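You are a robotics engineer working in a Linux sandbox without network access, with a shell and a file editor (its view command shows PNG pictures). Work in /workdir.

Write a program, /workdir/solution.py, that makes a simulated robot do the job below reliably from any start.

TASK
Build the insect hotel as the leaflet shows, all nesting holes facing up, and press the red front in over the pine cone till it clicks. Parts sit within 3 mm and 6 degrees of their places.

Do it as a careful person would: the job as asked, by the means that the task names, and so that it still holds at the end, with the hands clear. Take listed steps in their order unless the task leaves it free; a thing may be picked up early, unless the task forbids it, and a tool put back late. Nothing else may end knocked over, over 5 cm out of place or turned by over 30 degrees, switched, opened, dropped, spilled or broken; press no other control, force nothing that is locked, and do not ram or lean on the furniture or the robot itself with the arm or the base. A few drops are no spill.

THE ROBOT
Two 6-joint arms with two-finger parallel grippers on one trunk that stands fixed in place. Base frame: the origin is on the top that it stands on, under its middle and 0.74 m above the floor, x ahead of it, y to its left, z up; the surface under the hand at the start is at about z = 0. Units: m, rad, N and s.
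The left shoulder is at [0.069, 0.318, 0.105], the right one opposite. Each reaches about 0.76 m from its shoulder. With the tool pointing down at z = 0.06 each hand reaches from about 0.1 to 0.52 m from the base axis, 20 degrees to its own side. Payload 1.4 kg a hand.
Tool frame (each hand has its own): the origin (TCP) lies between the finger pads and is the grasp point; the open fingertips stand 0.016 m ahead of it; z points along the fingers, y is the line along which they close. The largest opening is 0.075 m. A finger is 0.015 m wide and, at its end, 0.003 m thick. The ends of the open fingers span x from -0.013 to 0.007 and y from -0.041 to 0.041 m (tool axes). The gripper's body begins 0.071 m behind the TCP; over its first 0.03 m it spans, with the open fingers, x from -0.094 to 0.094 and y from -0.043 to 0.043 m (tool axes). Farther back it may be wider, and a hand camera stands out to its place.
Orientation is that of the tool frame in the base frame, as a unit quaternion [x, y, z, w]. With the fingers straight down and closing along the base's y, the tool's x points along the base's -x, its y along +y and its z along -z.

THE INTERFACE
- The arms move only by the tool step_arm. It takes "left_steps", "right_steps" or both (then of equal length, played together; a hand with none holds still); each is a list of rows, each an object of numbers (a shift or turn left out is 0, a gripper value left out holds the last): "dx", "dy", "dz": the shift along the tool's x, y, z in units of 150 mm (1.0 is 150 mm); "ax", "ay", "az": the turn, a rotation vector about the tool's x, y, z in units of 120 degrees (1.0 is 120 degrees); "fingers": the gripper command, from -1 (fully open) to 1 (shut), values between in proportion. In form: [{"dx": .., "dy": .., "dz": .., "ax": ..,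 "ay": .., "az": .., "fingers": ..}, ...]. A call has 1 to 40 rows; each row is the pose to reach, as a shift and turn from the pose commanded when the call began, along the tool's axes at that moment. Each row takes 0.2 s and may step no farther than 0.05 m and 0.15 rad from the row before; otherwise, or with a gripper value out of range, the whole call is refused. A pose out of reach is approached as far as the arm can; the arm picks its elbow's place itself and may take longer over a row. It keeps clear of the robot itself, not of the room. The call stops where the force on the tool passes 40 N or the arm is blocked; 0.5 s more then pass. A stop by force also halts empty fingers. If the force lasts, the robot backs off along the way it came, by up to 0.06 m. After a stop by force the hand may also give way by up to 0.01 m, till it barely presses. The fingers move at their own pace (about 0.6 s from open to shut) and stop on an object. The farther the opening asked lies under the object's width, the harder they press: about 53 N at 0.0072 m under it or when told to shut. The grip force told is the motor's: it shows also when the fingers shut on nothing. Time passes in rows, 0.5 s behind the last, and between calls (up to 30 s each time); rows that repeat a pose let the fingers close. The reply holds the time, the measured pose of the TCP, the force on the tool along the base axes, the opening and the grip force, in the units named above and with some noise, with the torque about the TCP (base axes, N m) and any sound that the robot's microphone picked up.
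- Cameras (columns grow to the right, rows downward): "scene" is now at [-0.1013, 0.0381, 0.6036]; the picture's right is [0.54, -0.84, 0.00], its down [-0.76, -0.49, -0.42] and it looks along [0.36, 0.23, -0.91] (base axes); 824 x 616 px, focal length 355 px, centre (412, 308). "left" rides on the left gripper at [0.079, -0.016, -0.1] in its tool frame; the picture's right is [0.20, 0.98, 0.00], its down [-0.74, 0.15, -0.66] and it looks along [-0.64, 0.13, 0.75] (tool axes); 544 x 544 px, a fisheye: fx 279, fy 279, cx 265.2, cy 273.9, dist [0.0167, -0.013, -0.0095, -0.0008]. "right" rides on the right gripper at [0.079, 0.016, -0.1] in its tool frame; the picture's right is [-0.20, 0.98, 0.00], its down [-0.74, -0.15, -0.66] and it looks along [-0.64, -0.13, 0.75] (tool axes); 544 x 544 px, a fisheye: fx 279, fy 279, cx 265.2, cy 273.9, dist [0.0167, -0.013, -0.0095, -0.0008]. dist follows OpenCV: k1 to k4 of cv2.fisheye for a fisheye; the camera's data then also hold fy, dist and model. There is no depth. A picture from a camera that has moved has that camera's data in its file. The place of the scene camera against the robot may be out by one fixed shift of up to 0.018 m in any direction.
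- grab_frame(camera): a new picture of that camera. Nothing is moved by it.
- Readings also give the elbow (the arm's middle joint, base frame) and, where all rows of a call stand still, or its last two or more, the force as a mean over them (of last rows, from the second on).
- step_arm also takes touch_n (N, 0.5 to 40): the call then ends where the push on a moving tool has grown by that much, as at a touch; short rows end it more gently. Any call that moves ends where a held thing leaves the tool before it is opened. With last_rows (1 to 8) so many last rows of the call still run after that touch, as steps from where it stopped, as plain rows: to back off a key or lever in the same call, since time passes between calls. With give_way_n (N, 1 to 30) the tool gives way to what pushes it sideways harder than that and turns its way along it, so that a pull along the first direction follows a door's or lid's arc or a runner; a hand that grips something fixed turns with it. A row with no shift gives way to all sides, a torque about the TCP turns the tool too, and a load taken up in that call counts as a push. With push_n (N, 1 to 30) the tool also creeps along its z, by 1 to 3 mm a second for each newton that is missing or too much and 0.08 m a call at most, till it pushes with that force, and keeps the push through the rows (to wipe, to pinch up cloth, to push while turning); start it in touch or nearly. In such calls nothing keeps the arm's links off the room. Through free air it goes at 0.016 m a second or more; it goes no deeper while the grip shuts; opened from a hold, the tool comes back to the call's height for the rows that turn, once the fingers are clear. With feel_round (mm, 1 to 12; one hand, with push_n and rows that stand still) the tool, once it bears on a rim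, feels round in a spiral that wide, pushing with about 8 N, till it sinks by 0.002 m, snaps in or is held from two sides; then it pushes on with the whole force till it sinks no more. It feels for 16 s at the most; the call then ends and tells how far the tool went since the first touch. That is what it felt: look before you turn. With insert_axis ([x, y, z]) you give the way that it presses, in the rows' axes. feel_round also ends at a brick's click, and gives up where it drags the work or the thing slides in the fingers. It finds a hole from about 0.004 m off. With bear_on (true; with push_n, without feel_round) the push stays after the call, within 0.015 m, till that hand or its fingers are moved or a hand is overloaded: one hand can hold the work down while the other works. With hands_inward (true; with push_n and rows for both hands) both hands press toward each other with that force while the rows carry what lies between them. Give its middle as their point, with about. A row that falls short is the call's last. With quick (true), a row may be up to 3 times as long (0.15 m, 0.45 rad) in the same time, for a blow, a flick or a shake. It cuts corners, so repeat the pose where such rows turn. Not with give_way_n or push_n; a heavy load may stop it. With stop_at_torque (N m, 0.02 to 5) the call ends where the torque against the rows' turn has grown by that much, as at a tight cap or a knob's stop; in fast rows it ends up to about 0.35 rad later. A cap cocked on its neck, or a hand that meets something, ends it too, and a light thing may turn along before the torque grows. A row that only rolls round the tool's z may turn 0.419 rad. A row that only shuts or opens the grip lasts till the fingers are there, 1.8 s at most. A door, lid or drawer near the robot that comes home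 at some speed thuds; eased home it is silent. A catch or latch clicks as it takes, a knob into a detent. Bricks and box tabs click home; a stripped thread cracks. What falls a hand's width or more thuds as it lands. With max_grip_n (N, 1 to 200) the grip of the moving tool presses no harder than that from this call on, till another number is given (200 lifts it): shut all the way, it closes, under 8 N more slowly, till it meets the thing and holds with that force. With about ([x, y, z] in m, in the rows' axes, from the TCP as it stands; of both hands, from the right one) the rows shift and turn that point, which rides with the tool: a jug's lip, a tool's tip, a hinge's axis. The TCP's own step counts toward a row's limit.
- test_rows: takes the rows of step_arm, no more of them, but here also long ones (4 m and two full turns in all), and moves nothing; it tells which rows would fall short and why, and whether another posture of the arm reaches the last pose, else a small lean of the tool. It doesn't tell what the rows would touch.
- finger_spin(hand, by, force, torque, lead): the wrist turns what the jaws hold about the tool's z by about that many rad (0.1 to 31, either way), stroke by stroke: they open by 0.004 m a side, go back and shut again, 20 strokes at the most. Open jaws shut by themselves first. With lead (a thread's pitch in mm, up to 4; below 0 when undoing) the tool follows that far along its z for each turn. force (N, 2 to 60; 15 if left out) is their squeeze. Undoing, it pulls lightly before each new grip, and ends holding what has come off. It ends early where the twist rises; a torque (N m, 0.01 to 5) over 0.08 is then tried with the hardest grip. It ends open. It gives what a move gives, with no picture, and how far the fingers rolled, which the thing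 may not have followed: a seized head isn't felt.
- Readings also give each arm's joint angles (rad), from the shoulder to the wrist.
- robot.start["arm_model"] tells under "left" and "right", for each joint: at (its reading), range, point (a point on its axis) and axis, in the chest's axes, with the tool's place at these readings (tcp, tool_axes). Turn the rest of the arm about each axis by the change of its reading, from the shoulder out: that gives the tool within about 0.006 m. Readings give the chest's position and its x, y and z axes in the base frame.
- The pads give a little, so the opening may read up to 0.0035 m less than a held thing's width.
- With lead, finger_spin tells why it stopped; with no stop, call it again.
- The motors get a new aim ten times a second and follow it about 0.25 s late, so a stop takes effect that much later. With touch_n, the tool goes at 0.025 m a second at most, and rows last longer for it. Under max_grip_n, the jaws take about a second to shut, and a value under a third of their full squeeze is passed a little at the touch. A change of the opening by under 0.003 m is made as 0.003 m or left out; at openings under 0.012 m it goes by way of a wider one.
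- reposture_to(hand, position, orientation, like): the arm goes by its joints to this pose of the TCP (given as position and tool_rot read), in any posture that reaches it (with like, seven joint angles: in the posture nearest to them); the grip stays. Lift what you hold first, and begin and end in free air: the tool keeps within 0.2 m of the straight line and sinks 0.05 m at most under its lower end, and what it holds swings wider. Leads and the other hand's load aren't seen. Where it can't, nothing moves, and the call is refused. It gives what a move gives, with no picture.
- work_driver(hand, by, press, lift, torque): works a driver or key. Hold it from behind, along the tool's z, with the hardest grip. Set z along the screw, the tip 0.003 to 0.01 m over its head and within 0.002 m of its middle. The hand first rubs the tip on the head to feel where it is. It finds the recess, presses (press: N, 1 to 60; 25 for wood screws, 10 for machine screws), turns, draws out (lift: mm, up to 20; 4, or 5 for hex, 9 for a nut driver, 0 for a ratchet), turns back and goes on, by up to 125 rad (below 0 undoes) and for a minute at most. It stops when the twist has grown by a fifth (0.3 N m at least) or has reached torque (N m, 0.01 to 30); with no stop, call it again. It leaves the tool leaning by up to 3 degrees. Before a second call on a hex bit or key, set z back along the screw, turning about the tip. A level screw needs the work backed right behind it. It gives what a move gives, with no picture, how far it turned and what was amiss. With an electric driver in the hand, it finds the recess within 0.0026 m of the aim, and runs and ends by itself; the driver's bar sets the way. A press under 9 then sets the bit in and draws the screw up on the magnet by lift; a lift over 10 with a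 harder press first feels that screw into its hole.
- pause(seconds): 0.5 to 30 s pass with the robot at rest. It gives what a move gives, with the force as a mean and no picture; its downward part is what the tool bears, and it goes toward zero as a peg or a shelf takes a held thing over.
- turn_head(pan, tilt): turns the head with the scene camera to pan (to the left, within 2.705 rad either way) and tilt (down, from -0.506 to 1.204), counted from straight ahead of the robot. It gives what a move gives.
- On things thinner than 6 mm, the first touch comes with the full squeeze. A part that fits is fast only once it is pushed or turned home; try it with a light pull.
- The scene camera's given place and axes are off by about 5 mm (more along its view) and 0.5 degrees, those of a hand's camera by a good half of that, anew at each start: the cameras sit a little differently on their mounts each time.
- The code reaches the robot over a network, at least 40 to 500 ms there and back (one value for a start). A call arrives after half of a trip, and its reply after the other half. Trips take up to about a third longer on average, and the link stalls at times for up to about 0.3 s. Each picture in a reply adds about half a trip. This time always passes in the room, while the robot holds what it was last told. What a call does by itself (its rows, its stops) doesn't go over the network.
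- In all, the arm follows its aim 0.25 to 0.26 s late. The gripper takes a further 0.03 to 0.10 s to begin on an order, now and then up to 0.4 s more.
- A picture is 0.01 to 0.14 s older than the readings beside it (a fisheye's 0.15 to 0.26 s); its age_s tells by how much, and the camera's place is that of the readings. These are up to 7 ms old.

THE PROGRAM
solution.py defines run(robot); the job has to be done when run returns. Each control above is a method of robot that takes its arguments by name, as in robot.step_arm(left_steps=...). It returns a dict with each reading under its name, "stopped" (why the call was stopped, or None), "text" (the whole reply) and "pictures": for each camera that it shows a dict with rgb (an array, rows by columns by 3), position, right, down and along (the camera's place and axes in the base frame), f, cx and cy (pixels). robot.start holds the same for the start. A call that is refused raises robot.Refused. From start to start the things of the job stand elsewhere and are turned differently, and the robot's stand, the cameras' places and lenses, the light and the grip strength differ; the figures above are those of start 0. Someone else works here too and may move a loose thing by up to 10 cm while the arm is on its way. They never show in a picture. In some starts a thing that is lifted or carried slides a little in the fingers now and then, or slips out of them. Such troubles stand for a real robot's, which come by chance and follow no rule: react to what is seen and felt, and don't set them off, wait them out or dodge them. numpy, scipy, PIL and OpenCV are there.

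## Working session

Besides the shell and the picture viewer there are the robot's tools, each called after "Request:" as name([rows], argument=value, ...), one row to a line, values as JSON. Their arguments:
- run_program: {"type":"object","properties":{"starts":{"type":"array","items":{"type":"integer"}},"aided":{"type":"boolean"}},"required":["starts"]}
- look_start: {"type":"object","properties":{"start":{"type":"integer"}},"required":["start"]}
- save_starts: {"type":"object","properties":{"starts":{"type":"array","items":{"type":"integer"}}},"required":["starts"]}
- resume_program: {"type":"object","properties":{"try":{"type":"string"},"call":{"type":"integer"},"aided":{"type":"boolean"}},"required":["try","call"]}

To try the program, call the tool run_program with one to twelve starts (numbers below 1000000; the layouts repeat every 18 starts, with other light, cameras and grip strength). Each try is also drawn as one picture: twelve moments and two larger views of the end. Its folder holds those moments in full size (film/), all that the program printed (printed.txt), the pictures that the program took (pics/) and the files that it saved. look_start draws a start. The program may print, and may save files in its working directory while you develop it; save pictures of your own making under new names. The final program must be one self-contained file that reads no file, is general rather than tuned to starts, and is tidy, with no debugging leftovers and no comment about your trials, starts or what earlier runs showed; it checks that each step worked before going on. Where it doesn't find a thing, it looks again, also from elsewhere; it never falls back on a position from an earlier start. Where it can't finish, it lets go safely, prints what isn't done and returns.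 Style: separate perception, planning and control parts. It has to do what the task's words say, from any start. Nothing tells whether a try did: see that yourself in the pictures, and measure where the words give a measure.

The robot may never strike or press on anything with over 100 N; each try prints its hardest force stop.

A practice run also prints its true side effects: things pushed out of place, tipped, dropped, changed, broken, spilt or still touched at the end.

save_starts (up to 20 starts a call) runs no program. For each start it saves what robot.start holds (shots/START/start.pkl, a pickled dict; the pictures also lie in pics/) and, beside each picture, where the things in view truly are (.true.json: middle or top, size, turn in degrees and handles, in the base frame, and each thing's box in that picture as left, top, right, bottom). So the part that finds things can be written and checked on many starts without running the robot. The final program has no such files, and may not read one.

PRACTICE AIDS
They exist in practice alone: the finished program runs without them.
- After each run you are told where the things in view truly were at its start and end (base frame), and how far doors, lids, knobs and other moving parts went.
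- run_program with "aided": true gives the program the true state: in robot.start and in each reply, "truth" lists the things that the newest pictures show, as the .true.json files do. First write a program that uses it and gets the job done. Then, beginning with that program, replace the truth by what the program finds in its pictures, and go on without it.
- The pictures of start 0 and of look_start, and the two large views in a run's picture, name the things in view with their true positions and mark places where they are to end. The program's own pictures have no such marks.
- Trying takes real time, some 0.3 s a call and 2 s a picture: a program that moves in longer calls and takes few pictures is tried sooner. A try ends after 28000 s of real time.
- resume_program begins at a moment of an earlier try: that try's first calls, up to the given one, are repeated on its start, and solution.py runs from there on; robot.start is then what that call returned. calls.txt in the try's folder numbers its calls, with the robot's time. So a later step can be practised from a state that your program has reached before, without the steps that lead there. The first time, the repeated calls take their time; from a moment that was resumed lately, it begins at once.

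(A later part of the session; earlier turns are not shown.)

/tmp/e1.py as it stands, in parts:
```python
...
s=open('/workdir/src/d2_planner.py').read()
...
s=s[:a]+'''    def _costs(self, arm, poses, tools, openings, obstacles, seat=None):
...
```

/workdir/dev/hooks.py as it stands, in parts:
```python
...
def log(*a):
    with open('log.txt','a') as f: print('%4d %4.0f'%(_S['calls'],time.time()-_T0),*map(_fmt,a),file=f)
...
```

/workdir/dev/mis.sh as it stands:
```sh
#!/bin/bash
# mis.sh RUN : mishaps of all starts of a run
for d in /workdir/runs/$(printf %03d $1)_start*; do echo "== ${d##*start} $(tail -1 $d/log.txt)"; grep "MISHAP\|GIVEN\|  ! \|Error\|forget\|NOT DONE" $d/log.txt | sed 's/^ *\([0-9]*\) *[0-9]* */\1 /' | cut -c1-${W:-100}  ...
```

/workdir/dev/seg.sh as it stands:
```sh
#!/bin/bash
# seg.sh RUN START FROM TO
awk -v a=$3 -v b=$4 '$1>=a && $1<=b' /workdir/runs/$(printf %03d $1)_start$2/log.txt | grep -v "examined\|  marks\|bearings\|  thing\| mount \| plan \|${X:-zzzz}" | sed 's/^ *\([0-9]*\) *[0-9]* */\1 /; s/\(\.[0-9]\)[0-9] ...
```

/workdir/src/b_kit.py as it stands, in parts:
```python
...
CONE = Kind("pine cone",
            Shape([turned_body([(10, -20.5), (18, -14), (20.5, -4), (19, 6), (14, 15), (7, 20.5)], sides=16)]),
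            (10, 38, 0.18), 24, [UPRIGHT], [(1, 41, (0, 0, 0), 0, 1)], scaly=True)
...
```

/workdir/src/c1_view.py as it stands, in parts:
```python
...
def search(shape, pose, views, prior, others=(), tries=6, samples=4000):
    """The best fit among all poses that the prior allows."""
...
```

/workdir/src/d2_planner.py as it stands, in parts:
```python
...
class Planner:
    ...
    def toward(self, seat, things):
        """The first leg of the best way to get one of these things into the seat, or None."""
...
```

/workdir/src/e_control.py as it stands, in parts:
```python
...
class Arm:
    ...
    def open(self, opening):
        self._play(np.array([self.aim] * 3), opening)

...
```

Request:
run_program(starts=[36,39,41,42,43,45,46,47,48,49], aided=true)

```text
start 36: the program ran to its end; ended at 1515 s after 540 calls; force stops 0; side effects: none; picture: runs/020_start36/film.png
truly, at the start (base frame, m): short divider middle [0.35, 0.105, 0.038], turned 0.0 degrees; long divider middle [0.35, 0.045, 0.038], turned 0.0 degrees; bamboo tube middle [0.161, 0.562, 0.046], turned -135.0 degrees; bamboo tube middle [0.102, 0.595, 0.034], turned -171.0 degrees; bamboo tube middle [0.122, 0.463, 0.034], turned 95.0 degrees; bamboo tube middle [0.146, 0.385, 0.034], turned -48.0 degrees; bamboo tube middle [0.3, 0.649, 0.046], turned -177.0 degrees; bamboo tube middle [0.375, 0.716, 0.012], turned 179.0 degrees; bamboo tube middle [0.255, 0.5, 0.046], turned -150.0 degrees; bamboo tube middle [0.255, 0.44, 0.046], turned -100.0 degrees; drilled block middle [0.136, 0.174, 0.034], turned 155.0 degrees; drilled block middle [0.109, 0.046, 0.034], turned 7.0 degrees; drilled block middle [0.202, -0.01, 0.046], turned -90.0 degrees; nesting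 brick middle [0.134, -0.141, 0.034], turned 88.0 degrees; reed bundle middle [0.335, 0.44, 0.046], turned -90.0 degrees; pine cone middle [0.408, 0.445, 0.033], turned -90.0 degrees
truly, at the end (base frame, m): short divider middle [0.244, 0.27, 0.046], turned 0.0 degrees; long divider middle [0.244, 0.269, 0.046], turned -90.0 degrees; bamboo tube middle [0.201, 0.286, 0.054], turned -157.0 degrees; bamboo tube middle [0.201, 0.311, 0.054], turned 156.0 degrees; bamboo tube middle [0.227, 0.311, 0.054], turned 121.0 degrees; bamboo tube middle [0.261, 0.206, 0.054], turned -128.0 degrees; bamboo tube middle [0.227, 0.286, 0.054], turned 152.0 degrees; bamboo tube middle [0.286, 0.203, 0.054], turned -108.0 degrees; bamboo tube middle [0.227, 0.336, 0.054], turned -159.0 degrees; bamboo tube middle [0.202, 0.336, 0.054], turned 140.0 degrees; drilled block middle [0.215, 0.253, 0.054], turned 90.0 degrees; drilled block middle [0.214, 0.227, 0.054], turned 89.0 degrees; drilled block middle [0.214, 0.202, 0.054], turned -90.0 degrees; nesting brick middle [0.273, 0.312, 0.054], turned -90.0 degrees; reed bundle middle [0.274, 0.241, 0.054], turned 161.0 degrees; roof board middle [0.351, 0.323, 0.053], turned -45.0 degrees

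start 39: the program ran to its end; ended at 1435 s after 558 calls; force stops 0; side effects: none; picture: runs/020_start39/film.png
truly, at the start (base frame, m): short divider middle [0.4, -0.145, 0.038], turned 0.0 degrees; long divider middle [0.4, -0.205, 0.038], turned 0.0 degrees; bamboo tube middle [0.164, 0.316, 0.034], turned -5.0 degrees; bamboo tube middle [0.193, 0.013, 0.034], turned -16.0 degrees; bamboo tube middle [0.173, 0.107, 0.034], turned -147.0 degrees; bamboo tube middle [0.375, 0.435, 0.034], turned 80.0 degrees; bamboo tube middle [0.332, 0.417, 0.046], turned -77.0 degrees; bamboo tube middle [0.339, 0.249, 0.046], turned -88.0 degrees; bamboo tube middle [0.305, 0.19, 0.046], turned -100.0 degrees; drilled block middle [0.269, -0.129, 0.046], turned -5.0 degrees; drilled block middle [0.175, -0.068, 0.034], turned -159.0 degrees; drilled block middle [0.172, -0.143, 0.034], turned -96.0 degrees; nesting brick middle [0.215, -0.27, 0.046], turned 56.0 degrees; reed bundle middle [0.385, 0.19, 0.046], turned -90.0 degrees; pine cone middle [0.469, 0.187, 0.033], turned 16.0 degrees; roof board middle [0.4, -0.274, 0.052], turned 0.0 degrees
truly, at the end (base frame, m): short divider middle [0.294, 0.019, 0.046], turned 0.0 degrees; long divider middle [0.294, 0.019, 0.046], turned 90.0 degrees; bamboo tube middle [0.311, -0.048, 0.054], turned 179.0 degrees; bamboo tube middle [0.336, -0.047, 0.054], turned 134.0 degrees; bamboo tube middle [0.252, 0.086, 0.054], turned 120.0 degrees; bamboo tube middle [0.277, 0.086, 0.054], turned 170.0 degrees; bamboo tube middle [0.253, 0.061, 0.054], turned -10.0 degrees; bamboo tube middle [0.276, 0.062, 0.054], turned -122.0 degrees; bamboo tube middle [0.252, 0.036, 0.054], turned -135.0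 degrees; bamboo tube middle [0.277, 0.036, 0.054], turned -36.0 degrees; drilled block middle [0.264, -0.048, 0.054], turned 90.0 degrees; drilled block middle [0.264, -0.023, 0.054], turned -89.0 degrees; drilled block middle [0.264, 0.001, 0.054], turned -89.0 degrees; nesting brick middle [0.324, 0.062, 0.054], turned 90.0 degrees; reed bundle middle [0.324, -0.009, 0.054], turned 167.0 degrees; roof board middle [0.401, 0.073, 0.053], turned -45.0 degrees

start 41: the program ran to its end; ended at 1748 s after 571 calls; force stops 0; side effects: none; picture: runs/020_start41/film.png
truly, at the start (base frame, m): short divider middle [0.4, -0.145, 0.038], turned 0.0 degrees; long divider middle [0.4, -0.205, 0.038], turned 0.0 degrees; bamboo tube middle [0.165, 0.315, 0.012], turned -90.0 degrees; bamboo tube middle [0.15, 0.097, 0.034], turned -106.0 degrees; bamboo tube middle [0.173, 0.153, 0.012], turned 91.0 degrees; bamboo tube middle [0.301, 0.463, 0.012], turned -179.0 degrees; bamboo tube middle [0.305, 0.31, 0.046], turned 160.0 degrees; bamboo tube middle [0.305, 0.25, 0.046], turned -150.0 degrees; bamboo tube middle [0.305, 0.19, 0.046], turned -100.0 degrees; drilled block middle [0.166, -0.027, 0.034], turned 60.0 degrees; drilled block middle [0.165, -0.207, 0.025], turned 93.0 degrees; drilled block middle [0.145, 0.044, 0.034], turned 104.0 degrees; nesting brick middle [0.243, -0.44, 0.025], turned 11.0 degrees; reed bundle middle [0.375, 0.199, 0.046], turned -172.0 degrees; pine cone middle [0.458, 0.195, 0.033], turned -90.0 degrees; roof board middle [0.4, -0.274, 0.052], turned 0.0 degrees
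truly, at the end (base frame, m): short divider middle [0.295, 0.019, 0.046], turned 0.0 degrees; long divider middle [0.294, 0.019, 0.046], turned 89.0 degrees; bamboo tube middle [0.252, 0.062, 0.054], turned -145.0 degrees; bamboo tube middle [0.334, -0.048, 0.054], turned 25.0 degrees; bamboo tube middle [0.278, 0.086, 0.054], turned 160.0 degrees; bamboo tube middle [0.311, -0.045, 0.054], turned 26.0 degrees; bamboo tube middle [0.276, 0.062, 0.054], turned 1.0 degrees; bamboo tube middle [0.252, 0.036, 0.054], turned 125.0 degrees; bamboo tube middle [0.278, 0.036, 0.054], turned -104.0 degrees; bamboo tube middle [0.253, 0.086, 0.054], turned -8.0 degrees; drilled block middle [0.264, -0.023, 0.054], turned 89.0 degrees; drilled block middle [0.264, 0.001, 0.054], turned -90.0 degrees; drilled block middle [0.265, -0.047, 0.054], turned 89.0 degrees; nesting brick middle [0.324, 0.061, 0.054], turned 89.0 degrees; reed bundle middle [0.325, -0.01, 0.054], turned -167.0 degrees; roof board middle [0.402, 0.072, 0.052], turned -45.0 degrees

start 42: the program ran to its end; ended at 1545 s after 528 calls; force stops 0; side effects: none; picture: runs/020_start42/film.png
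truly, at the start (base frame, m): short divider middle [0.4, -0.345, 0.038], turned 0.0 degrees; long divider middle [0.4, -0.405, 0.038], turned 0.0 degrees; bamboo tube middle [0.166, 0.201, 0.012], turned 91.0 degrees; bamboo tube middle [0.193, 0.147, 0.034], turned 140.0 degrees; bamboo tube middle [0.172, 0.067, 0.012], turned -86.0 degrees; bamboo tube middle [0.145, -0.079, 0.034], turned 90.0 degrees; bamboo tube middle [0.298, 0.218, 0.046], turned 97.0 degrees; bamboo tube middle [0.393, 0.123, 0.046], turned -161.0 degrees; bamboo tube middle [0.403, 0.071, 0.046], turned 84.0 degrees; bamboo tube middle [0.305, -0.01, 0.046], turned -100.0 degrees; drilled block middle [0.278, -0.381, 0.046], turned 52.0 degrees; drilled block middle [0.165, -0.46, 0.034], turned 33.0 degrees; drilled block middle [0.189, -0.169, 0.034], turned -170.0 degrees; nesting brick middle [0.217, -0.575, 0.046], turned 168.0 degrees; reed bundle middle [0.387, 0.003, 0.046], turned 82.0 degrees; pine cone middle [0.461, 0.019, 0.033], turned 91.0 degrees
truly, at the end (base frame, m): short divider middle [0.294, -0.181, 0.046], turned 0.0 degrees; long divider middle [0.294, -0.181, 0.046], turned 90.0 degrees; bamboo tube middle [0.334, -0.248, 0.054], turned -109.0 degrees; bamboo tube middle [0.277, -0.164, 0.054], turned -177.0 degrees; bamboo tube middle [0.31, -0.245, 0.054], turned 71.0 degrees; bamboo tube middle [0.252, -0.115, 0.054], turned -88.0 degrees; bamboo tube middle [0.276, -0.139, 0.054], turned 8.0 degrees; bamboo tube middle [0.252, -0.139, 0.054], turned 56.0 degrees; bamboo tube middle [0.253, -0.164, 0.054], turned 19.0 degrees; bamboo tube middle [0.278, -0.114, 0.054], turned -56.0 degrees; drilled block middle [0.264, -0.199, 0.054], turned 90.0 degrees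; drilled block middle [0.264, -0.248, 0.054], turned 90.0 degrees; drilled block middle [0.264, -0.223, 0.054], turned -90.0 degrees; nesting brick middle [0.325, -0.139, 0.054], turned -90.0 degrees; reed bundle middle [0.326, -0.209, 0.054], turned 90.0 degrees; roof board middle [0.401, -0.128, 0.053], turned -45.0 degrees

start 43: the program ran to its end; ended at 1295 s after 479 calls; force stops 0; side effects: none; picture: runs/020_start43/film.png
truly, at the start (base frame, m): short divider middle [0.4, 0.055, 0.038], turned 0.0 degrees; long divider middle [0.4, -0.005, 0.038], turned 0.0 degrees; bamboo tube middle [0.245, 0.57, 0.046], turned -90.0 degrees; bamboo tube middle [0.189, 0.577, 0.034], turned 83.0 degrees; bamboo tube middle [0.212, 0.361, 0.046], turned -50.0 degrees; bamboo tube middle [0.158, 0.432, 0.034], turned 146.0 degrees; bamboo tube middle [0.277, 0.664, 0.012], turned -177.0 degrees; bamboo tube middle [0.536, 0.557, 0.012], turned -90.0 degrees; bamboo tube middle [0.288, 0.344, 0.046], turned 21.0 degrees; bamboo tube middle [0.305, 0.39, 0.046], turned -100.0 degrees; drilled block middle [0.154, 0.213, 0.034], turned 153.0 degrees; drilled block middle [0.248, 0.057, 0.046], turned -111.0 degrees; drilled block middle [0.161, 0.077, 0.034], turned 140.0 degrees; nesting brick middle [0.174, -0.08, 0.04], turned -132.0 degrees; reed bundle middle [0.373, 0.364, 0.046], turned -122.0 degrees; pine cone middle [0.458, 0.395, 0.033], turned -90.0 degrees
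truly, at the end (base frame, m): short divider middle [0.295, 0.219, 0.046], turned 0.0 degrees; long divider middle [0.295, 0.22, 0.046], turned -90.0 degrees; bamboo tube middle [0.277, 0.285, 0.054], turned 178.0 degrees; bamboo tube middle [0.278, 0.236, 0.054], turned -18.0 degrees; bamboo tube middle [0.277, 0.261, 0.054], turned -132.0 degrees; bamboo tube middle [0.254, 0.286, 0.054], turned 158.0 degrees; bamboo tube middle [0.312, 0.153, 0.054], turned 176.0 degrees; bamboo tube middle [0.336, 0.153, 0.054], turned -86.0 degrees; bamboo tube middle [0.252, 0.261, 0.054], turned -79.0 degrees; bamboo tube middle [0.252, 0.236, 0.054], turned -132.0 degrees; drilled block middle [0.265, 0.202, 0.054], turned -90.0 degrees; drilled block middle [0.265, 0.177, 0.054], turned 90.0 degrees; drilled block middle [0.265, 0.152, 0.054], turned -90.0 degrees; nesting brick middle [0.324, 0.261, 0.054], turned -90.0 degrees; reed bundle middle [0.324, 0.191, 0.054], turned -138.0 degrees; roof board middle [0.402, 0.273, 0.053], turned -45.0 degrees

start 45: the program ran to its end; ended at 1409 s after 540 calls; force stops 0; side effects: none; picture: runs/020_start45/film.png
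truly, at the start (base frame, m): short divider middle [0.4, -0.145, 0.038], turned 0.0 degrees; long divider middle [0.4, -0.205, 0.038], turned 0.0 degrees; bamboo tube middle [0.162, 0.331, 0.034], turned -35.0 degrees; bamboo tube middle [0.184, 0.417, 0.034], turned 123.0 degrees; bamboo tube middle [0.181, 0.127, 0.034], turned 43.0 degrees; bamboo tube middle [0.15, 0.051, 0.034], turned -150.0 degrees; bamboo tube middle [0.337, 0.417, 0.046], turned -172.0 degrees; bamboo tube middle [0.34, 0.323, 0.046], turned -129.0 degrees; bamboo tube middle [0.305, 0.25, 0.046], turned -150.0 degrees; bamboo tube middle [0.305, 0.19, 0.046], turned -100.0 degrees; drilled block middle [0.156, 0.197, 0.012], turned 98.0 degrees; drilled block middle [0.173, -0.258, 0.034], turned 57.0 degrees; drilled block middle [0.182, -0.06, 0.034], turned 7.0 degrees; nesting brick middle [0.213, -0.377, 0.046], turned 161.0 degrees; reed bundle middle [0.369, 0.157, 0.046], turned -38.0 degrees; pine cone middle [0.458, 0.195, 0.033], turned -90.0 degrees
truly, at the end (base frame, m): short divider middle [0.294, 0.019, 0.046], turned 0.0 degrees; long divider middle [0.294, 0.019, 0.046], turned 90.0 degrees; bamboo tube middle [0.336, -0.048, 0.054], turned -29.0 degrees; bamboo tube middle [0.252, 0.061, 0.054], turned -74.0 degrees; bamboo tube middle [0.252, 0.036, 0.054], turned 129.0 degrees; bamboo tube middle [0.253, 0.086, 0.054], turned -15.0 degrees; bamboo tube middle [0.311, -0.048, 0.054], turned 16.0 degrees; bamboo tube middle [0.276, 0.062, 0.054], turned 172.0 degrees; bamboo tube middle [0.278, 0.036, 0.054], turned 137.0 degrees; bamboo tube middle [0.278, 0.086, 0.054], turned -136.0 degrees; drilled block middle [0.264, 0.001, 0.054], turned -91.0 degrees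; drilled block middle [0.264, -0.023, 0.054], turned -90.0 degrees; drilled block middle [0.264, -0.048, 0.054], turned 90.0 degrees; nesting brick middle [0.324, 0.061, 0.054], turned 89.0 degrees; reed bundle middle [0.325, -0.009, 0.054], turned -114.0 degrees; roof board middle [0.402, 0.072, 0.052], turned -45.0 degrees

start 46: the program ran to its end; ended at 1818 s after 629 calls; force stops 0; side effects: none; picture: runs/020_start46/film.png
truly, at the start (base frame, m): short divider middle [0.4, -0.245, 0.038], turned 0.0 degrees; long divider middle [0.4, -0.305, 0.038], turned 0.0 degrees; bamboo tube middle [0.189, 0.237, 0.034], turned -43.0 degrees; bamboo tube middle [0.17, 0.286, 0.012], turned -88.0 degrees; bamboo tube middle [0.149, 0.051, 0.034], turned 94.0 degrees; bamboo tube middle [0.195, 0.156, 0.034], turned 73.0 degrees; bamboo tube middle [0.305, 0.27, 0.046], turned 110.0 degrees; bamboo tube middle [0.292, 0.369, 0.012], turned -179.0 degrees; bamboo tube middle [0.305, 0.15, 0.046], turned -150.0 degrees; bamboo tube middle [0.305, 0.09, 0.046], turned -100.0 degrees; drilled block middle [0.282, -0.214, 0.046], turned 8.0 degrees; drilled block middle [0.158, -0.1, 0.034], turned 2.0 degrees; drilled block middle [0.19, -0.205, 0.034], turned 163.0 degrees; nesting brick middle [0.168, -0.439, 0.039], turned -121.0 degrees; reed bundle middle [0.385, 0.09, 0.046], turned -90.0 degrees; pine cone middle [0.468, 0.055, 0.033], turned 19.0 degrees
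truly, at the end (base frame, m): short divider middle [0.295, -0.081, 0.046], turned 0.0 degrees; long divider middle [0.294, -0.081, 0.046], turned 90.0 degrees; bamboo tube middle [0.276, -0.04, 0.054], turned -49.0 degrees; bamboo tube middle [0.334, -0.148, 0.054], turned 123.0 degrees; bamboo tube middle [0.253, -0.014, 0.054], turned -112.0 degrees; bamboo tube middle [0.253, -0.039, 0.054], turned -10.0 degrees; bamboo tube middle [0.252, -0.064, 0.054], turned 56.0 degrees; bamboo tube middle [0.311, -0.148, 0.054], turned 102.0 degrees; bamboo tube middle [0.278, -0.064, 0.054], turned 153.0 degrees; bamboo tube middle [0.278, -0.014, 0.054], turned -148.0 degrees; drilled block middle [0.264, -0.099, 0.054], turned 90.0 degrees; drilled block middle [0.264, -0.147, 0.054], turned -90.0 degrees; drilled block middle [0.264, -0.123, 0.054], turned -90.0 degrees; nesting brick middle [0.324, -0.039, 0.054], turned 90.0 degrees; reed bundle middle [0.325, -0.109, 0.054], turned -131.0 degrees; roof board middle [0.402, -0.028, 0.053], turned -46.0 degrees

start 47: the program ran to its end; ended at 1877 s after 670 calls; force stops 0; side effects: none; picture: runs/020_start47/film.png
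truly, at the start (base frame, m): short divider middle [0.4, -0.045, 0.038], turned 0.0 degrees; long divider middle [0.4, -0.105, 0.038], turned 0.0 degrees; bamboo tube middle [0.161, 0.442, 0.012], turned -89.0 degrees; bamboo tube middle [0.171, 0.555, 0.012], turned 49.0 degrees; bamboo tube middle [0.161, 0.35, 0.012], turned 90.0 degrees; bamboo tube middle [0.163, 0.018, 0.034], turned 27.0 degrees; bamboo tube middle [0.522, 0.385, 0.023], turned 94.0 degrees; bamboo tube middle [0.305, 0.41, 0.046], turned 160.0 degrees; bamboo tube middle [0.342, 0.352, 0.046], turned -156.0 degrees; bamboo tube middle [0.307, 0.249, 0.046], turned 72.0 degrees; drilled block middle [0.148, -0.075, 0.034], turned 176.0 degrees; drilled block middle [0.167, -0.162, 0.034], turned 93.0 degrees; drilled block middle [0.284, -0.159, 0.046], turned -135.0 degrees; nesting brick middle [0.217, -0.258, 0.046], turned 7.0 degrees; reed bundle middle [0.385, 0.29, 0.046], turned -90.0 degrees; pine cone middle [0.458, 0.295, 0.033], turned -90.0 degrees
truly, at the end (base frame, m): short divider middle [0.294, 0.12, 0.046], turned 0.0 degrees; long divider middle [0.294, 0.12, 0.046], turned 90.0 degrees; bamboo tube middle [0.275, 0.161, 0.054], turned 103.0 degrees; bamboo tube middle [0.251, 0.186, 0.054], turned -109.0 degrees; bamboo tube middle [0.337, 0.053, 0.054], turned -116.0 degrees; bamboo tube middle [0.275, 0.186, 0.054], turned 170.0 degrees; bamboo tube middle [0.312, 0.053, 0.054], turned -138.0 degrees; bamboo tube middle [0.252, 0.136, 0.054], turned 150.0 degrees; bamboo tube middle [0.251, 0.161, 0.054], turned -146.0 degrees; bamboo tube middle [0.277, 0.137, 0.054], turned 27.0 degrees; drilled block middle [0.264, 0.053, 0.054], turned -90.0 degrees; drilled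 block middle [0.264, 0.101, 0.054], turned 91.0 degrees; drilled block middle [0.264, 0.077, 0.054], turned -89.0 degrees; nesting brick middle [0.324, 0.162, 0.054], turned -90.0 degrees; reed bundle middle [0.323, 0.091, 0.054], turned -26.0 degrees; roof board middle [0.398, 0.195, 0.052], turned -46.0 degrees
Stopped: no roof board is to be found within reach. Not put in: roof board, roof board.

start 48: the program ran to its end; ended at 1474 s after 552 calls; force stops 0; side effects: none; picture: runs/020_start48/film.png
truly, at the start (base frame, m): short divider middle [0.4, -0.045, 0.038], turned 0.0 degrees; long divider middle [0.4, -0.105, 0.038], turned 0.0 degrees; bamboo tube middle [0.153, 0.438, 0.034], turned 31.0 degrees; bamboo tube middle [0.273, 0.572, 0.012], turned 179.0 degrees; bamboo tube middle [0.174, 0.153, 0.034], turned 171.0 degrees; bamboo tube middle [0.197, 0.04, 0.034], turned 42.0 degrees; bamboo tube middle [0.336, 0.507, 0.046], turned 7.0 degrees; bamboo tube middle [0.433, 0.564, 0.012], turned 0.0 degrees; bamboo tube middle [0.341, 0.365, 0.046], turned 38.0 degrees; bamboo tube middle [0.305, 0.29, 0.046], turned -100.0 degrees; drilled block middle [0.177, -0.079, 0.039], turned 111.0 degrees; drilled block middle [0.153, 0.085, 0.034], turned -179.0 degrees; drilled block middle [0.279, -0.054, 0.046], turned 166.0 degrees; nesting brick middle [0.146, -0.257, 0.025], turned 79.0 degrees; reed bundle middle [0.385, 0.29, 0.046], turned -90.0 degrees; pine cone middle [0.454, 0.256, 0.033], turned -126.0 degrees
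truly, at the end (base frame, m): short divider middle [0.294, 0.12, 0.046], turned 0.0 degrees; long divider middle [0.294, 0.12, 0.046], turned 90.0 degrees; bamboo tube middle [0.276, 0.162, 0.054], turned -6.0 degrees; bamboo tube middle [0.311, 0.053, 0.054], turned 85.0 degrees; bamboo tube middle [0.253, 0.137, 0.054], turned -169.0 degrees; bamboo tube middle [0.252, 0.163, 0.054], turned -14.0 degrees; bamboo tube middle [0.276, 0.186, 0.054], turned -132.0 degrees; bamboo tube middle [0.335, 0.053, 0.054], turned -169.0 degrees; bamboo tube middle [0.252, 0.187, 0.054], turned -23.0 degrees; bamboo tube middle [0.277, 0.137, 0.054], turned 156.0 degrees; drilled block middle [0.264, 0.102, 0.054], turned 90.0 degrees; drilled block middle [0.264, 0.053, 0.054], turned -90.0 degrees; drilled block middle [0.264, 0.077, 0.054], turned 90.0 degrees; nesting brick middle [0.324, 0.162, 0.054], turned 90.0 degrees; reed bundle middle [0.324, 0.091, 0.054], turned -166.0 degrees; roof board middle [0.397, 0.195, 0.052], turned -45.0 degrees
Stopped: no roof board is to be found within reach. Not put in: roof board, roof board.

start 49: the program ran to its end; ended at 1304 s after 477 calls; force stops 0; side effects: none; picture: runs/020_start49/film.png
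truly, at the start (base frame, m): short divider middle [0.4, 0.055, 0.038], turned 0.0 degrees; long divider middle [0.4, -0.005, 0.038], turned 0.0 degrees; bamboo tube middle [0.168, 0.614, 0.034], turned 31.0 degrees; bamboo tube middle [0.177, 0.527, 0.034], turned 51.0 degrees; bamboo tube middle [0.173, 0.425, 0.034], turned 93.0 degrees; bamboo tube middle [0.187, 0.182, 0.034], turned 163.0 degrees; bamboo tube middle [0.35, 0.52, 0.046], turned -119.0 degrees; bamboo tube middle [0.486, 0.493, 0.046], turned -33.0 degrees; bamboo tube middle [0.305, 0.45, 0.046], turned -150.0 degrees; bamboo tube middle [0.305, 0.39, 0.046], turned -100.0 degrees; drilled block middle [0.156, -0.055, 0.034], turned -44.0 degrees; drilled block middle [0.181, 0.031, 0.034], turned 52.0 degrees; drilled block middle [0.247, 0.051, 0.046], turned -134.0 degrees; nesting brick middle [0.272, -0.168, 0.046], turned -167.0 degrees; reed bundle middle [0.389, 0.406, 0.046], turned -154.0 degrees; pine cone middle [0.458, 0.395, 0.033], turned -90.0 degrees
truly, at the end (base frame, m): short divider middle [0.294, 0.22, 0.046], turned 0.0 degrees; long divider middle [0.294, 0.22, 0.046], turned -90.0 degrees; bamboo tube middle [0.251, 0.286, 0.054], turned -34.0 degrees; bamboo tube middle [0.277, 0.286, 0.054], turned -62.0 degrees; bamboo tube middle [0.251, 0.237, 0.054], turned 120.0 degrees; bamboo tube middle [0.275, 0.263, 0.054], turned 101.0 degrees; bamboo tube middle [0.277, 0.238, 0.054], turned 103.0 degrees; bamboo tube middle [0.251, 0.261, 0.054], turned -101.0 degrees; bamboo tube middle [0.336, 0.153, 0.054], turned 135.0 degrees; bamboo tube middle [0.311, 0.154, 0.054], turned 143.0 degrees; drilled block middle [0.264, 0.202, 0.054], turned 90.0 degrees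; drilled block middle [0.264, 0.153, 0.054], turned 90.0 degrees; drilled block middle [0.264, 0.177, 0.054], turned -90.0 degrees; nesting brick middle [0.323, 0.262, 0.054], turned -90.0 degrees; reed bundle middle [0.324, 0.191, 0.054], turned 96.0 degrees; roof board middle [0.407, 0.278, 0.051], turned -45.0 degrees
Not sure that it sits in its place: a roof board.
```

```bash
cd /workdir; N=8 dev/mis.sh 20; for s in 47; do grep -n "LEG roof" runs/020_start$s/log.txt | head -1; done
```

```text
== 36  540 2118 end cpu 198 MB 534
205 ! left 6 stopped: stopped in row 6 (left hand): the held thing left the tool; the commanded pose
206 forget bamboo tube <119.5 463.4 59.5 yaw-6.9 lean-1.1,-0.4>
206 MISHAP the bamboo tube slipped out of the fingers
370 ! right 40 stopped: stopped in row 36 (right hand): the held thing left the tool; the commanded 
370 MISHAP the right arm was stopped on its way
371 forget bamboo tube <303.8 -189.1 185.9 yaw-4.0 lean23.6,-41.2>
408 MISHAP no plan for pine cone
408 forget pine cone <495.7 119.6 20.5 yaw0.2 lean0.0,0.0>
== 39  558 1933 end cpu 145 MB 553
337 forget pine cone <483.9 168.5 31.7 yaw-3.5 lean0.0,0.0>
337 MISHAP a part isn't where it was
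401 ! left 3 heard: snap
461 MISHAP the fingers have no room in the hotel
462 forget roof board <415.0 70.4 102.3 yaw-44.8 lean6.4,-6.3>
== 41  571 2286 end cpu 200 MB 588
321 ! right 3 right hand out of reach, approached as far as the arm can: row 1 (row 1: the arm can't
487 ! left 5 heard: snap
== 42  528 2075 end cpu 143 MB 576
463 ! right 4 heard: snap
== 43  479 1900 end cpu 165 MB 614
416 ! left 3 heard: snap
== 45  540 2040 end cpu 163 MB 627
259 ! left 23 stopped: stopped in row 22 (left hand): the arm was blocked (arm near the robot's body
259 MISHAP the left arm was stopped on its way
435 ! left 4 heard: snap
== 46  629 2255 end cpu 152 MB 623
91 ! right 27 stopped: stopped in row 5 (right hand): the held thing left the tool; the commanded po
91 MISHAP the right arm was stopped on its way
92 forget long divider <412.1 -306.1 106.6 yaw-0.1 lean0.1,-0.6>
246 ! right 5 stopped: stopped in row 5 (right hand): the held thing left the tool; the commanded po
247 forget drilled block <170.0 -97.8 59.9 yaw91.8 lean-0.4,-0.6>
247 MISHAP the drilled block slipped out of the fingers
360 MISHAP the reed bundle doesn't go in
527 ! right 3 heard: snap
== 47  670 2416 end cpu 254 MB 565
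122 forget reed bundle <387.4 298.6 45.6 yaw15.0 lean-0.1,0.4>
123 MISHAP a part isn't where it was
154 MISHAP a pose is out of reach
192 MISHAP the bamboo tube doesn't go in
517 MISHAP the fingers have no room in the hotel
572 ! left 3 heard: snap
608 MISHAP the fingers have no room in the hotel
609 forget roof board <401.4 194.6 102.5 yaw-44.9 lean6.9,-7.2>
== 48  552 2009 end cpu 212 MB 605
450 ! left 4 heard: snap
479 MISHAP the fingers have no room in the hotel
480 forget roof board <416.6 194.3 104.2 yaw-44.6 lean7.7,-9.4>
501 MISHAP no plan for roof board
501 forget roof board <417.2 -229.3 50.5 yaw-0.7 lean0.2,-1.5>
501 forget roof board <416.4 198.7 49.0 yaw-45.2 lean-1.3,-1.3>
527 MISHAP no plan for roof board
527 forget roof board <415.9 -229.1 50.8 yaw-0.1 lean-0.3,-0.4>
== 49  477 1987 end cpu 154 MB 580
394 ! left 4 heard: snap
609: 580 2143 LEG roof board left <402.3 -163.0 48.4 yaw0.8 lean-0.2,-0.4> grasp <394.8 -163.4 85.5 yaw-179.9 lean60.1,0.9 DOWN> to None
```

```bash
cd /workdir; export X="  T \|TRUE-believed.*\[\]$\|holes\|ends "; W=150 dev/seg.sh 20 47 580 612 | grep -v "^[0-9]* T"; echo; W=150 dev/seg.sh 20 48 455 482| grep -v "^[0-9]* T"; echo; W=150 dev/seg.sh 20 49 398 430 | grep -v "^[0-9]* T"; grep "SEATED roof" runs/020_start49/log.txt | cut -c1-130
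```

```text
580 LEG roof board left <402.3 -163.0 48.4 yaw0.8 lean-0.2,-0.4> grasp <394.8 -163.4 85.5 yaw-179.9 lean60.1,0.9 DOWN> to None
582 closely roof board <400.7 -159.7 51.5 yaw0.2 lean0.2,-0.5> 0.717 1 [-1.6 3.3 3.1 0.5 5.7 -9.6] 169
588 at grasp [-0.2 -0.3 0.7] T [1.8 -2.2 0.5] tilt 0 ('[51.0 -0.0 52.0]', -90.0)
589 shut 8.7 8.6 [-0.1 -1.3 3.4 -4.0 -2.5 -3.0]
591 in hand 0.626 134 [-0.0 0.5 2.1 3.5 -2.9 2.2] 171
595 in hand 0.785 135 [-0.4 0.3 0.4 1.0 8.0 -6.4] 172
595 hotel 0.901 115 [-1.8 0.2 0.5 0.3 -1.1 1.4] 172
596 start [-0.5 -0.7 -1.0] room 6.34
597 reached [7.8 -7.0 49.6] [-2.2 -2.1 36.0] [-17.5 -48.7 -5.7] [-0.1, -0.2, 2.9]
601 in hand 0.761 143 [3.9 0.1 -6.5 -6.4 183.2 8.5] 173
601 hotel 0.874 104 [-1.6 -0.1 0.2 -0.4 -1.4 2.0] 173
602 start [-2.1 -0.3 -1.7] room -6.41
604 reached [6.7 -5.9 49.8] [-2.2 -2.1 36.0] [-14.8 -48.7 -6.3] [-1.0, -0.2, 2.6]
608 in hand 0.691 141 [2.1 0.3 -4.9 2.0 167.3 3.3] 174
608 hotel 0.861 110 [-2.4 0.1 0.2 0.1 -1.1 0.1] 174
608 MISHAP the fingers have no room in the hotel
609 forget roof board <401.4 194.6 102.5 yaw-44.9 lean6.9,-7.2>

456 LEG roof board left <417.0 -164.3 51.4 yaw-0.5 lean0.2,-1.1> grasp <409.8 -165.0 88.6 yaw177.5 lean59.8,0.1 DOWN> to None
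458 closely roof board <414.1 -161.8 50.0 yaw0.3 lean0.5,-0.6> 0.8 1 [-3.0 2.5 -1.4 -9.6 4.4 14.5] 137
463 at grasp [-1.1 0.0 -0.5] 
464 shut 8.8 8.6 [-1.3 0.2 -0.9 -1.2 -2.5 1.3]
466 in hand 0.656 139 [-1.0 0.8 2.3 -0.5 7.3 -13.3] 139
466 
470 in hand 0.781 139 [0.1 0.2 -0.1 0.2 1.1 -2.4] 140
470 
470 hotel 0.879 160 [1.1 0.2 0.9 0.4 -0.6 -2.5] 140
471 start [-2.1 -0.1 -3.5] room 1.25
475 reached [5.9 -7.0 50.6] [-2.2 -2.1 36.0] [-15.6 -48.3 -11.4] [-0.6, 0.7, 1.4]
479 in hand 0.758 140 [3.9 0.3 -6.8 -11.7 210.9 7.3] 141
479 
479 hotel 0.785 142 [1.0 -0.6 0.6 -1.1 -1.3 -2.3] 141
479 MISHAP the fingers have no room in the hotel
480 forget roof board <416.6 194.3 104.2 yaw-44.6 lean7.7,-9.4>

398 hotel 0.891 218 [-0.4 -1.2 0.6 -2.0 -4.8 3.0] 115
398 SEATED red front 0.901 [-0.9 -0.0 0.4 -0.3 -3.0 4.7]  115
398 LEG roof board left <411.7 -83.3 50.9 yaw0.2 lean-0.4,-8.6> grasp <404.6 -89.0 88.8 yaw169.9 lean50.4,5.7 DOWN> to None
400 closely roof board <410.6 -80.1 55.2 yaw1.0 lean-0.1,-7.8> 0.667 0.931 [-1.1 3.2 4.2 -14.4 4.0 14.7] 116
404 at grasp [0.2 0.5 -1.1] 
405 shut 8.3 8.6 [0.4 0.4 -0.0 1.0 -0.9 1.8]
407 in hand 0.577 137 [-2.2 0.0 0.5 2.2 7.2 -2.4] 118
407 
411 in hand 0.738 139 [0.7 0.3 -0.6 -1.3 1.5 -4.9] 119
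411 
411 hotel 0.627 157 [2.6 -2.7 -1.0 5.2 0.4 5.5] 119
412 start [-1.0 0.0 -1.4] room 0.58
413 reached [4.9 3.4 38.8] [-2.1 -2.3 36.0] [24.3 -26.0 13.3] [-0.1, 2.0, 1.0]
414 reached [6.4 4.6 4.2] [-1.0 -1.0 -0.5] [22.3 -27.9 8.4] [-0.6, 1.0, 2.0]
417 hotel 0.648 141 [3.7 -5.1 -0.2 -1.3 0.6 8.6] 120
417 SEATED roof board 0.699 [4.0 7.6 3.3 59.7 -84.9 -2.2]  120
421 hotel 0.777 485 [-2.4 -0.2 -0.0 2.2 0.6 -0.4] 121
421 SEATED roof board 0.581 [5.1 7.1 -1.6 63.1 -59.3 -1.4] T [8.1 5.1 -0.5] tilt 6 121
425 hotel 0.889 336 [-0.7 -0.5 -0.1 -1.1 -1.1 -4.8] 122
425 SEATED roof board 0.607 [6.3 6.0 -1.0 70.2 -69.7 -2.9] T [6.1 5.8 -0.5] tilt 6 122
430 LEG roof board right <409.4 -147.5 51.7 yaw0.5 lean-1.1,-10.9> grasp <406.2 -155.4 92.6 yaw178.6 lean11.1,10.8 DOWN> to <283.5 26.3 51.5 yaw60.0 l
 417 1745 SEATED roof board 0.699 [4.0 7.6 3.3 59.7 -84.9 -2.2]  120
 421 1763 SEATED roof board 0.581 [5.1 7.1 -1.6 63.1 -59.3 -1.4] TRUE-believed [8.1 5.1 -0.5] tilt 6 [] 121
 425 1779 SEATED roof board 0.607 [6.3 6.0 -1.0 70.2 -69.7 -2.9] TRUE-believed [6.1 5.8 -0.5] tilt 6 [] 122
 466 1949 SEATED roof board 0.66 [1.3 -0.2 0.7 -14.3 23.1 2.8] TRUE-believed [6.4 112.5 -0.5] tilt 6 [] 133
 468 1953 SEATED roof board 0.743 [0.7 -0.3 -0.2 1.4 2.3 5.9] TRUE-believed [-0.65 -1.30 0.87] tilt 6 [] 134
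 472 1966 SEATED roof board 0.702 [0.5 -0.4 -0.3 1.2 5.8 7.4] TRUE-believed [2.52 -1.17 0.87] tilt 6 [] 135
 476 1980 SEATED roof board 0.684 [-0.0 -0.5 0.4 2.3 0.8 6.4] TRUE-believed [-0.95 0.99 0.87] tilt 6 [] 136
 476 1980 SEATED roof board 0.669 [0.2 0.2 0.2 23.0 18.0 8.1] TRUE-believed [6.0 113.2 -0.5] tilt 6 [] 136
```

```bash
cd /workdir && cat > dev/ins.py <<'EOF'
import glob,re,sys,numpy as np,collections
np.set_printoptions(precision=1,suppress=True,linewidth=200)
D=collections.defaultdict(list)
for f in sorted(glob.glob('/workdir/runs/%s_start*/log.txt'%sys.argv[1])):
    cur=None
    for l in open(f):
        if ' LEG ' in l:
            kind=re.search(r'LEG (.*?) (left|right)',l)[1]; a,b=map(float,re.search(r'grasp.*?lean(.*?),(.*?)[ >]',l).groups()); p=np.degrees(np.arcsin(min(1,np.hypot(*np.sin(np.radians([a,b]))))))
            if 'LYING' in l.split('grasp')[0]: p=90-p
            cur=None
        if '  start ' in l: cur=dict(id=f[14:17]+'_'+f.split('start')[1][:-8]+':'+l.split()[0],p=round(p),ok=0,r=[]); D[kind].append(cur)
        if '  reached ' in l: cur['r'].append(np.array(l.split('[')[1].split(']')[0].split(),float))
        if 'SEATED' in l and cur: cur['ok']=1; cur=None
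for k,R in D.items():
    lo=[r['ok'] for r in R if r['p']<38]; hi=[r['ok'] for r in R if r['p']>=38]
    lat=np.sort([np.linalg.norm(r['r'][-1][:2]) for r in R if r['ok']])
    print('%-14s steep %d/%d pitched %d/%d jiggled %d lateral'%(k,sum(lo),len(lo),sum(hi),len(hi),sum(len(r['r'])>2 for r in R)),np.median(lat).round(1),lat[-4:],' '.join('%s(%d)'%(r['id'],r['p']) for r in R if not r['ok']))
EOF
python dev/ins.py '0[12][90]'; unset X; N=30 W=130 dev/mis.sh 20 | sed -n '9,24p' | sed '/== 39/,$d'; grep -h "SEATED pine\|SEATED red" runs/020*/log.txt | awk '{printf "%s %s %s %s %s %s %s %s %s %s %s\n",$1,$4,$6,$7,$8,$9,$14,$15,$16,$17,$18}' | head -40
```

```text
short divider  steep 19/19 pitched 0/0 jiggled 0 lateral 0.9 [1.  1.3 1.3 1.6] 
long divider   steep 19/20 pitched 0/0 jiggled 1 lateral 1.2 [1.6 2.6 2.7 3.1] 020_41:91(10)
bamboo tube    steep 126/130 pitched 26/26 jiggled 3 lateral 1.4 [3.  3.  3.4 4.2] 020_47:147(10) 020_47:172(21) 020_47:180(21) 020_47:188(21)
drilled block  steep 55/55 pitched 2/8 jiggled 0 lateral 0.8 [1.7 1.8 2.2 2.3] 019_33:312(60) 019_33:321(60) 019_33:329(60) 019_34:279(60) 019_34:287(60) 019_34:295(60)
nesting brick  steep 16/16 pitched 3/3 jiggled 0 lateral 1.0 [2.  2.1 2.2 2.5] 
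reed bundle    steep 17/26 pitched 2/2 jiggled 1 lateral 1.0 [1.4 1.4 1.7 1.7] 019_31:321(10) 019_31:331(10) 019_31:339(10) 019_32:525(20) 019_32:531(20) 019_32:537(20) 020_46:345(30) 020_46:351(30) 020_46:358(30)
pine cone      steep 17/17 pitched 0/0 jiggled 0 lateral 0.7 [1.3 1.4 1.7 2.1] 
red front      steep 17/23 pitched 0/0 jiggled 0 lateral 1.0 [1.6 1.8 3.9 4.5] 019_19:438(20) 019_19:452(20) 019_19:458(20) 019_22:478(20) 019_32:695(20) 019_34:467(30)
roof board     steep 26/28 pitched 4/9 jiggled 0 lateral 0.8 [1.7 1.8 1.9 7.9] 020_39:446(50) 020_39:454(50) 020_45:512(20) 020_45:521(20) 020_47:596(60) 020_47:602(60) 020_48:471(60)
408 forget pine cone <495.7 119.6 20.5 yaw0.2 lean0.0,0.0>
460 ! left 3 heard: snap
490 ! right 6 stopped: stopped in row 6 (right hand): the held thing left the tool; the commanded pose is now the measured one
491 forget roof board <341.4 -82.8 76.5 yaw0.1 lean-0.1,-0.3>
491 MISHAP the roof board slipped out of the fingers
443 pine 0.498 [1.62 0.95 -0.09 [0.29 -0.72 0.50] tilt 0
464 red 0.888 [-0.9 -0.2 0.8     
539 red 0.83 [0.1 -0.1 -0.6     
385 pine 0.593 [-0.46 0.94 -0.01 [1.19 -0.27 0.50] tilt 0
405 red 0.911 [-0.88 0.54 0.49     
557 red 0.916 [-0.7 -0.5 1.4     
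465 pine 0.539 [3.4 3.0 0.2 [4.8 0.7 0.5] tilt 0
467 pine 0.347 [3.03 3.02 0.26 [5.2 1.3 0.5] tilt 0
471 pine 0.273 [2.67 2.31 0.07 [6.1 0.4 0.5] tilt 0
491 red 0.912 [-0.63 0.38 0.20     
567 red 0.885 [0.3 0.0 -0.5     
430 pine 0.603 [2.48 -1.58 0.07 [3.7 -0.7 0.5] tilt 0
467 red 0.905 [-1.02 -0.62 1.21     
527 red 0.897 [-0.9 -0.4 0.8     
392 pine 0.432 [6.2 -4.1 0.2 [0.85 -3.07 0.50] tilt 0
396 pine 0.414 [1.67 -1.74 0.06 [0.61 -2.47 0.50] tilt 0
398 pine 0.371 [0.95 -1.62 -0.33 [0.80 -2.15 0.50] tilt 0
420 red 0.896 [-1.27 0.42 1.06     
478 red 0.891 [-0.9 0.3 1.2     
418 pine 0.561 [-1.39 0.10 -0.05 [-0.67 -1.80 0.50] tilt 0
439 red 0.928 [-0.1 -0.1 -0.6     
539 red 0.9 [0.4 -0.1 -0.6     
483 pine 0.547 [6.7 -2.5 0.3 [6.5 -4.6 0.5] tilt 0
488 pine 0.315 [7.2 -2.7 0.2 [6.5 -5.7 0.5] tilt 0
493 pine 0.242 [2.1 -3.4 0.1 [7.6 -4.2 0.5] tilt 0
531 red 0.914 [-0.8 -1.2 1.0     
628 red 0.902 [-0.9 -0.2 0.7     
555 pine 0.493 [1.74 -0.02 0.12 [1.61 -2.06 0.50] tilt 0
576 red 0.887 [-0.2 1.8 1.7     
429 pine 0.296 [-0.26 -0.70 -0.01 [-0.23 0.56 0.50] tilt 0
431 pine 0.288 [-0.64 -1.16 0.37 [-1.92 -1.56 0.50] tilt 0
433 pine 0.316 [-0.63 -1.30 0.36 [-1.15 0.34 0.50] tilt 0
454 red 0.893 [-1.0 -0.2 0.5     
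371 pine 0.247 [1.91 -1.13 0.05 [1.27 -2.74 0.50] tilt 0
375 pine 0.319 [-0.89 -1.68 -0.14 [1.1 -3.8 0.5] tilt 0
377 pine 0.317 [-1.31 -1.93 -0.42 [1.4 -4.2 0.5] tilt 0
398 red 0.901 [-0.9 -0.0 0.4     
468 red 0.885 [-0.8 0.3 0.8     
```

```bash
cd /workdir
for s in 36 39 41 42 43 45 46 47 48 49; do echo "== $s"; awk '/LEG pine/{on=1} /LEG red/{on=0} on' runs/020_start$s/log.txt | grep "LEG\|closely\|at grasp\|shut\|start\|reached\|SEATED" | sed 's/^ *[0-9]* *[0-9]* *//; s/pine cone//; s/TRUE-believed/T/; s/LEG *\(left\|right\) <[^>]*> grasp <[^y]*/\1 /; s/closely *<[^>]*>/cl/; s/tilt.*//; s/DOWN> to//' | awk '/^reached/{r=$1" "$2" "$3" "$4;next} /^SEATED/{if(!n++)printf "%s S %s %s %s | ",r,$(NF-2),$(NF-1),$NF;next} /^cl/{printf "%s %s %s %s | ",$1,$2,$4,$5;next} /^shut/{printf "%s %s %s %s %s | ",$1,$2,$4,$5,$6;next} /^start/{printf "room %s | ",$NF;next} {printf "%s | ",$0}'; echo; done
```

```text
== 36
left yaw-103.3 lean2.3,9.8  None | cl 0.783 [-0.6 -0.5 | at grasp [-0.50 0.42 -0.71] T [0.97 -0.85 0.44]  | shut 39.6 [-0.66 0.41 -2.61 | room -29.5 | reached [0.1 0.1 28.5] S [0.29 -0.72 0.50] | 
== 39
left yaw108.0 lean8.9,-28.4  None | cl 0.641 [-0.6 1.0 | at grasp [1.40 0.08 2.73] T [1.75 0.34 0.70]  | shut 40.3 [0.1 0.3 0.5 | room -23.4 | reached [-0.7 -0.1 23.5] S [1.19 -0.27 0.50] | 
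== 41
left yaw118.9 lean14.0,-25.9  None | cl 0.621 [-0.5 3.0 | at grasp [0.80 0.60 -0.47] T [0.63 -2.52 0.86]  | shut 40.7 [0.73 0.60 -2.37 | room -28.7 | reached [0.7 -0.3 28.6] S [4.8 0.7 0.5] | 
== 42
right yaw179.1 lean30.0,-0.4  None | cl 0.603 [-0.6 0.3 | at grasp [-0.32 0.09 0.68] T [1.09 -0.56 0.98]  | shut 40.3 [-0.4 0.2 -1.0 | room -25.4 | reached [0.6 -1.2 25.5] S [3.7 -0.7 0.5] | 
== 43
left yaw177.9 lean9.9,-0.4  None | cl 0.785 [-2.4 2.4 | at grasp [-0.56 1.19 0.80] T [2.96 -2.18 0.53]  | shut 40.5 [-0.5 0.8 -2.5 | room -32.2 | reached [-0.4 0.3 27.3] S [0.85 -3.07 0.50] | 
== 45
left yaw-179.1 lean10.0,0.2  None | cl 0.773 [-1.6 1.4 | at grasp [-0.02 0.74 1.03] T [1.16 -0.93 -0.21]  | shut 40.7 [-0.8 0.4 -1.5 | room -31.3 | reached [-1.2 -0.2 28.8] S [-0.67 -1.80 0.50] | 
== 46
left yaw121.3 lean15.1,-25.3  None | cl 0.55 [0.3 1.9 | at grasp [0.72 -0.12 2.06] T [0.62 -1.38 1.01]  | shut 39.4 [0.53 0.19 -0.34 | room -26.7 | reached [-1.7 -0.3 27.2] S [6.5 -4.6 0.5] | 
== 47
left yaw177.4 lean10.0,-0.4  None | cl 0.731 [-2.5 1.3 | at grasp [0.29 0.99 0.11] T [2.20 -1.69 -0.06]  | shut 40.7 [-0.9 0.8 -2.7 | room -32.4 | reached [0.7 -0.9 27.1] S [1.61 -2.06 0.50] | 
== 48
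left yaw-165.0 lean9.6,2.6  None | cl 0.683 [-2.0 -0.7 | at grasp [0.90 0.15 0.25] T [2.46 0.93 -0.64]  | shut 40 [0.4 -0.5 -1.8 | room -28.8 | reached [-0.9 -1.9 27.3] S [-0.23 0.56 0.50] | 
== 49
left yaw-166.7 lean9.8,2.3  None | cl 0.551 [-2.8 1.4 | at grasp [0.79 0.61 0.47] T [3.8 -0.0 -2.0]  | shut 39.5 [0.64 0.29 -2.59 | room -27.7 | reached [-0.9 -0.1 28.7] S [1.27 -2.74 0.50] | 
```

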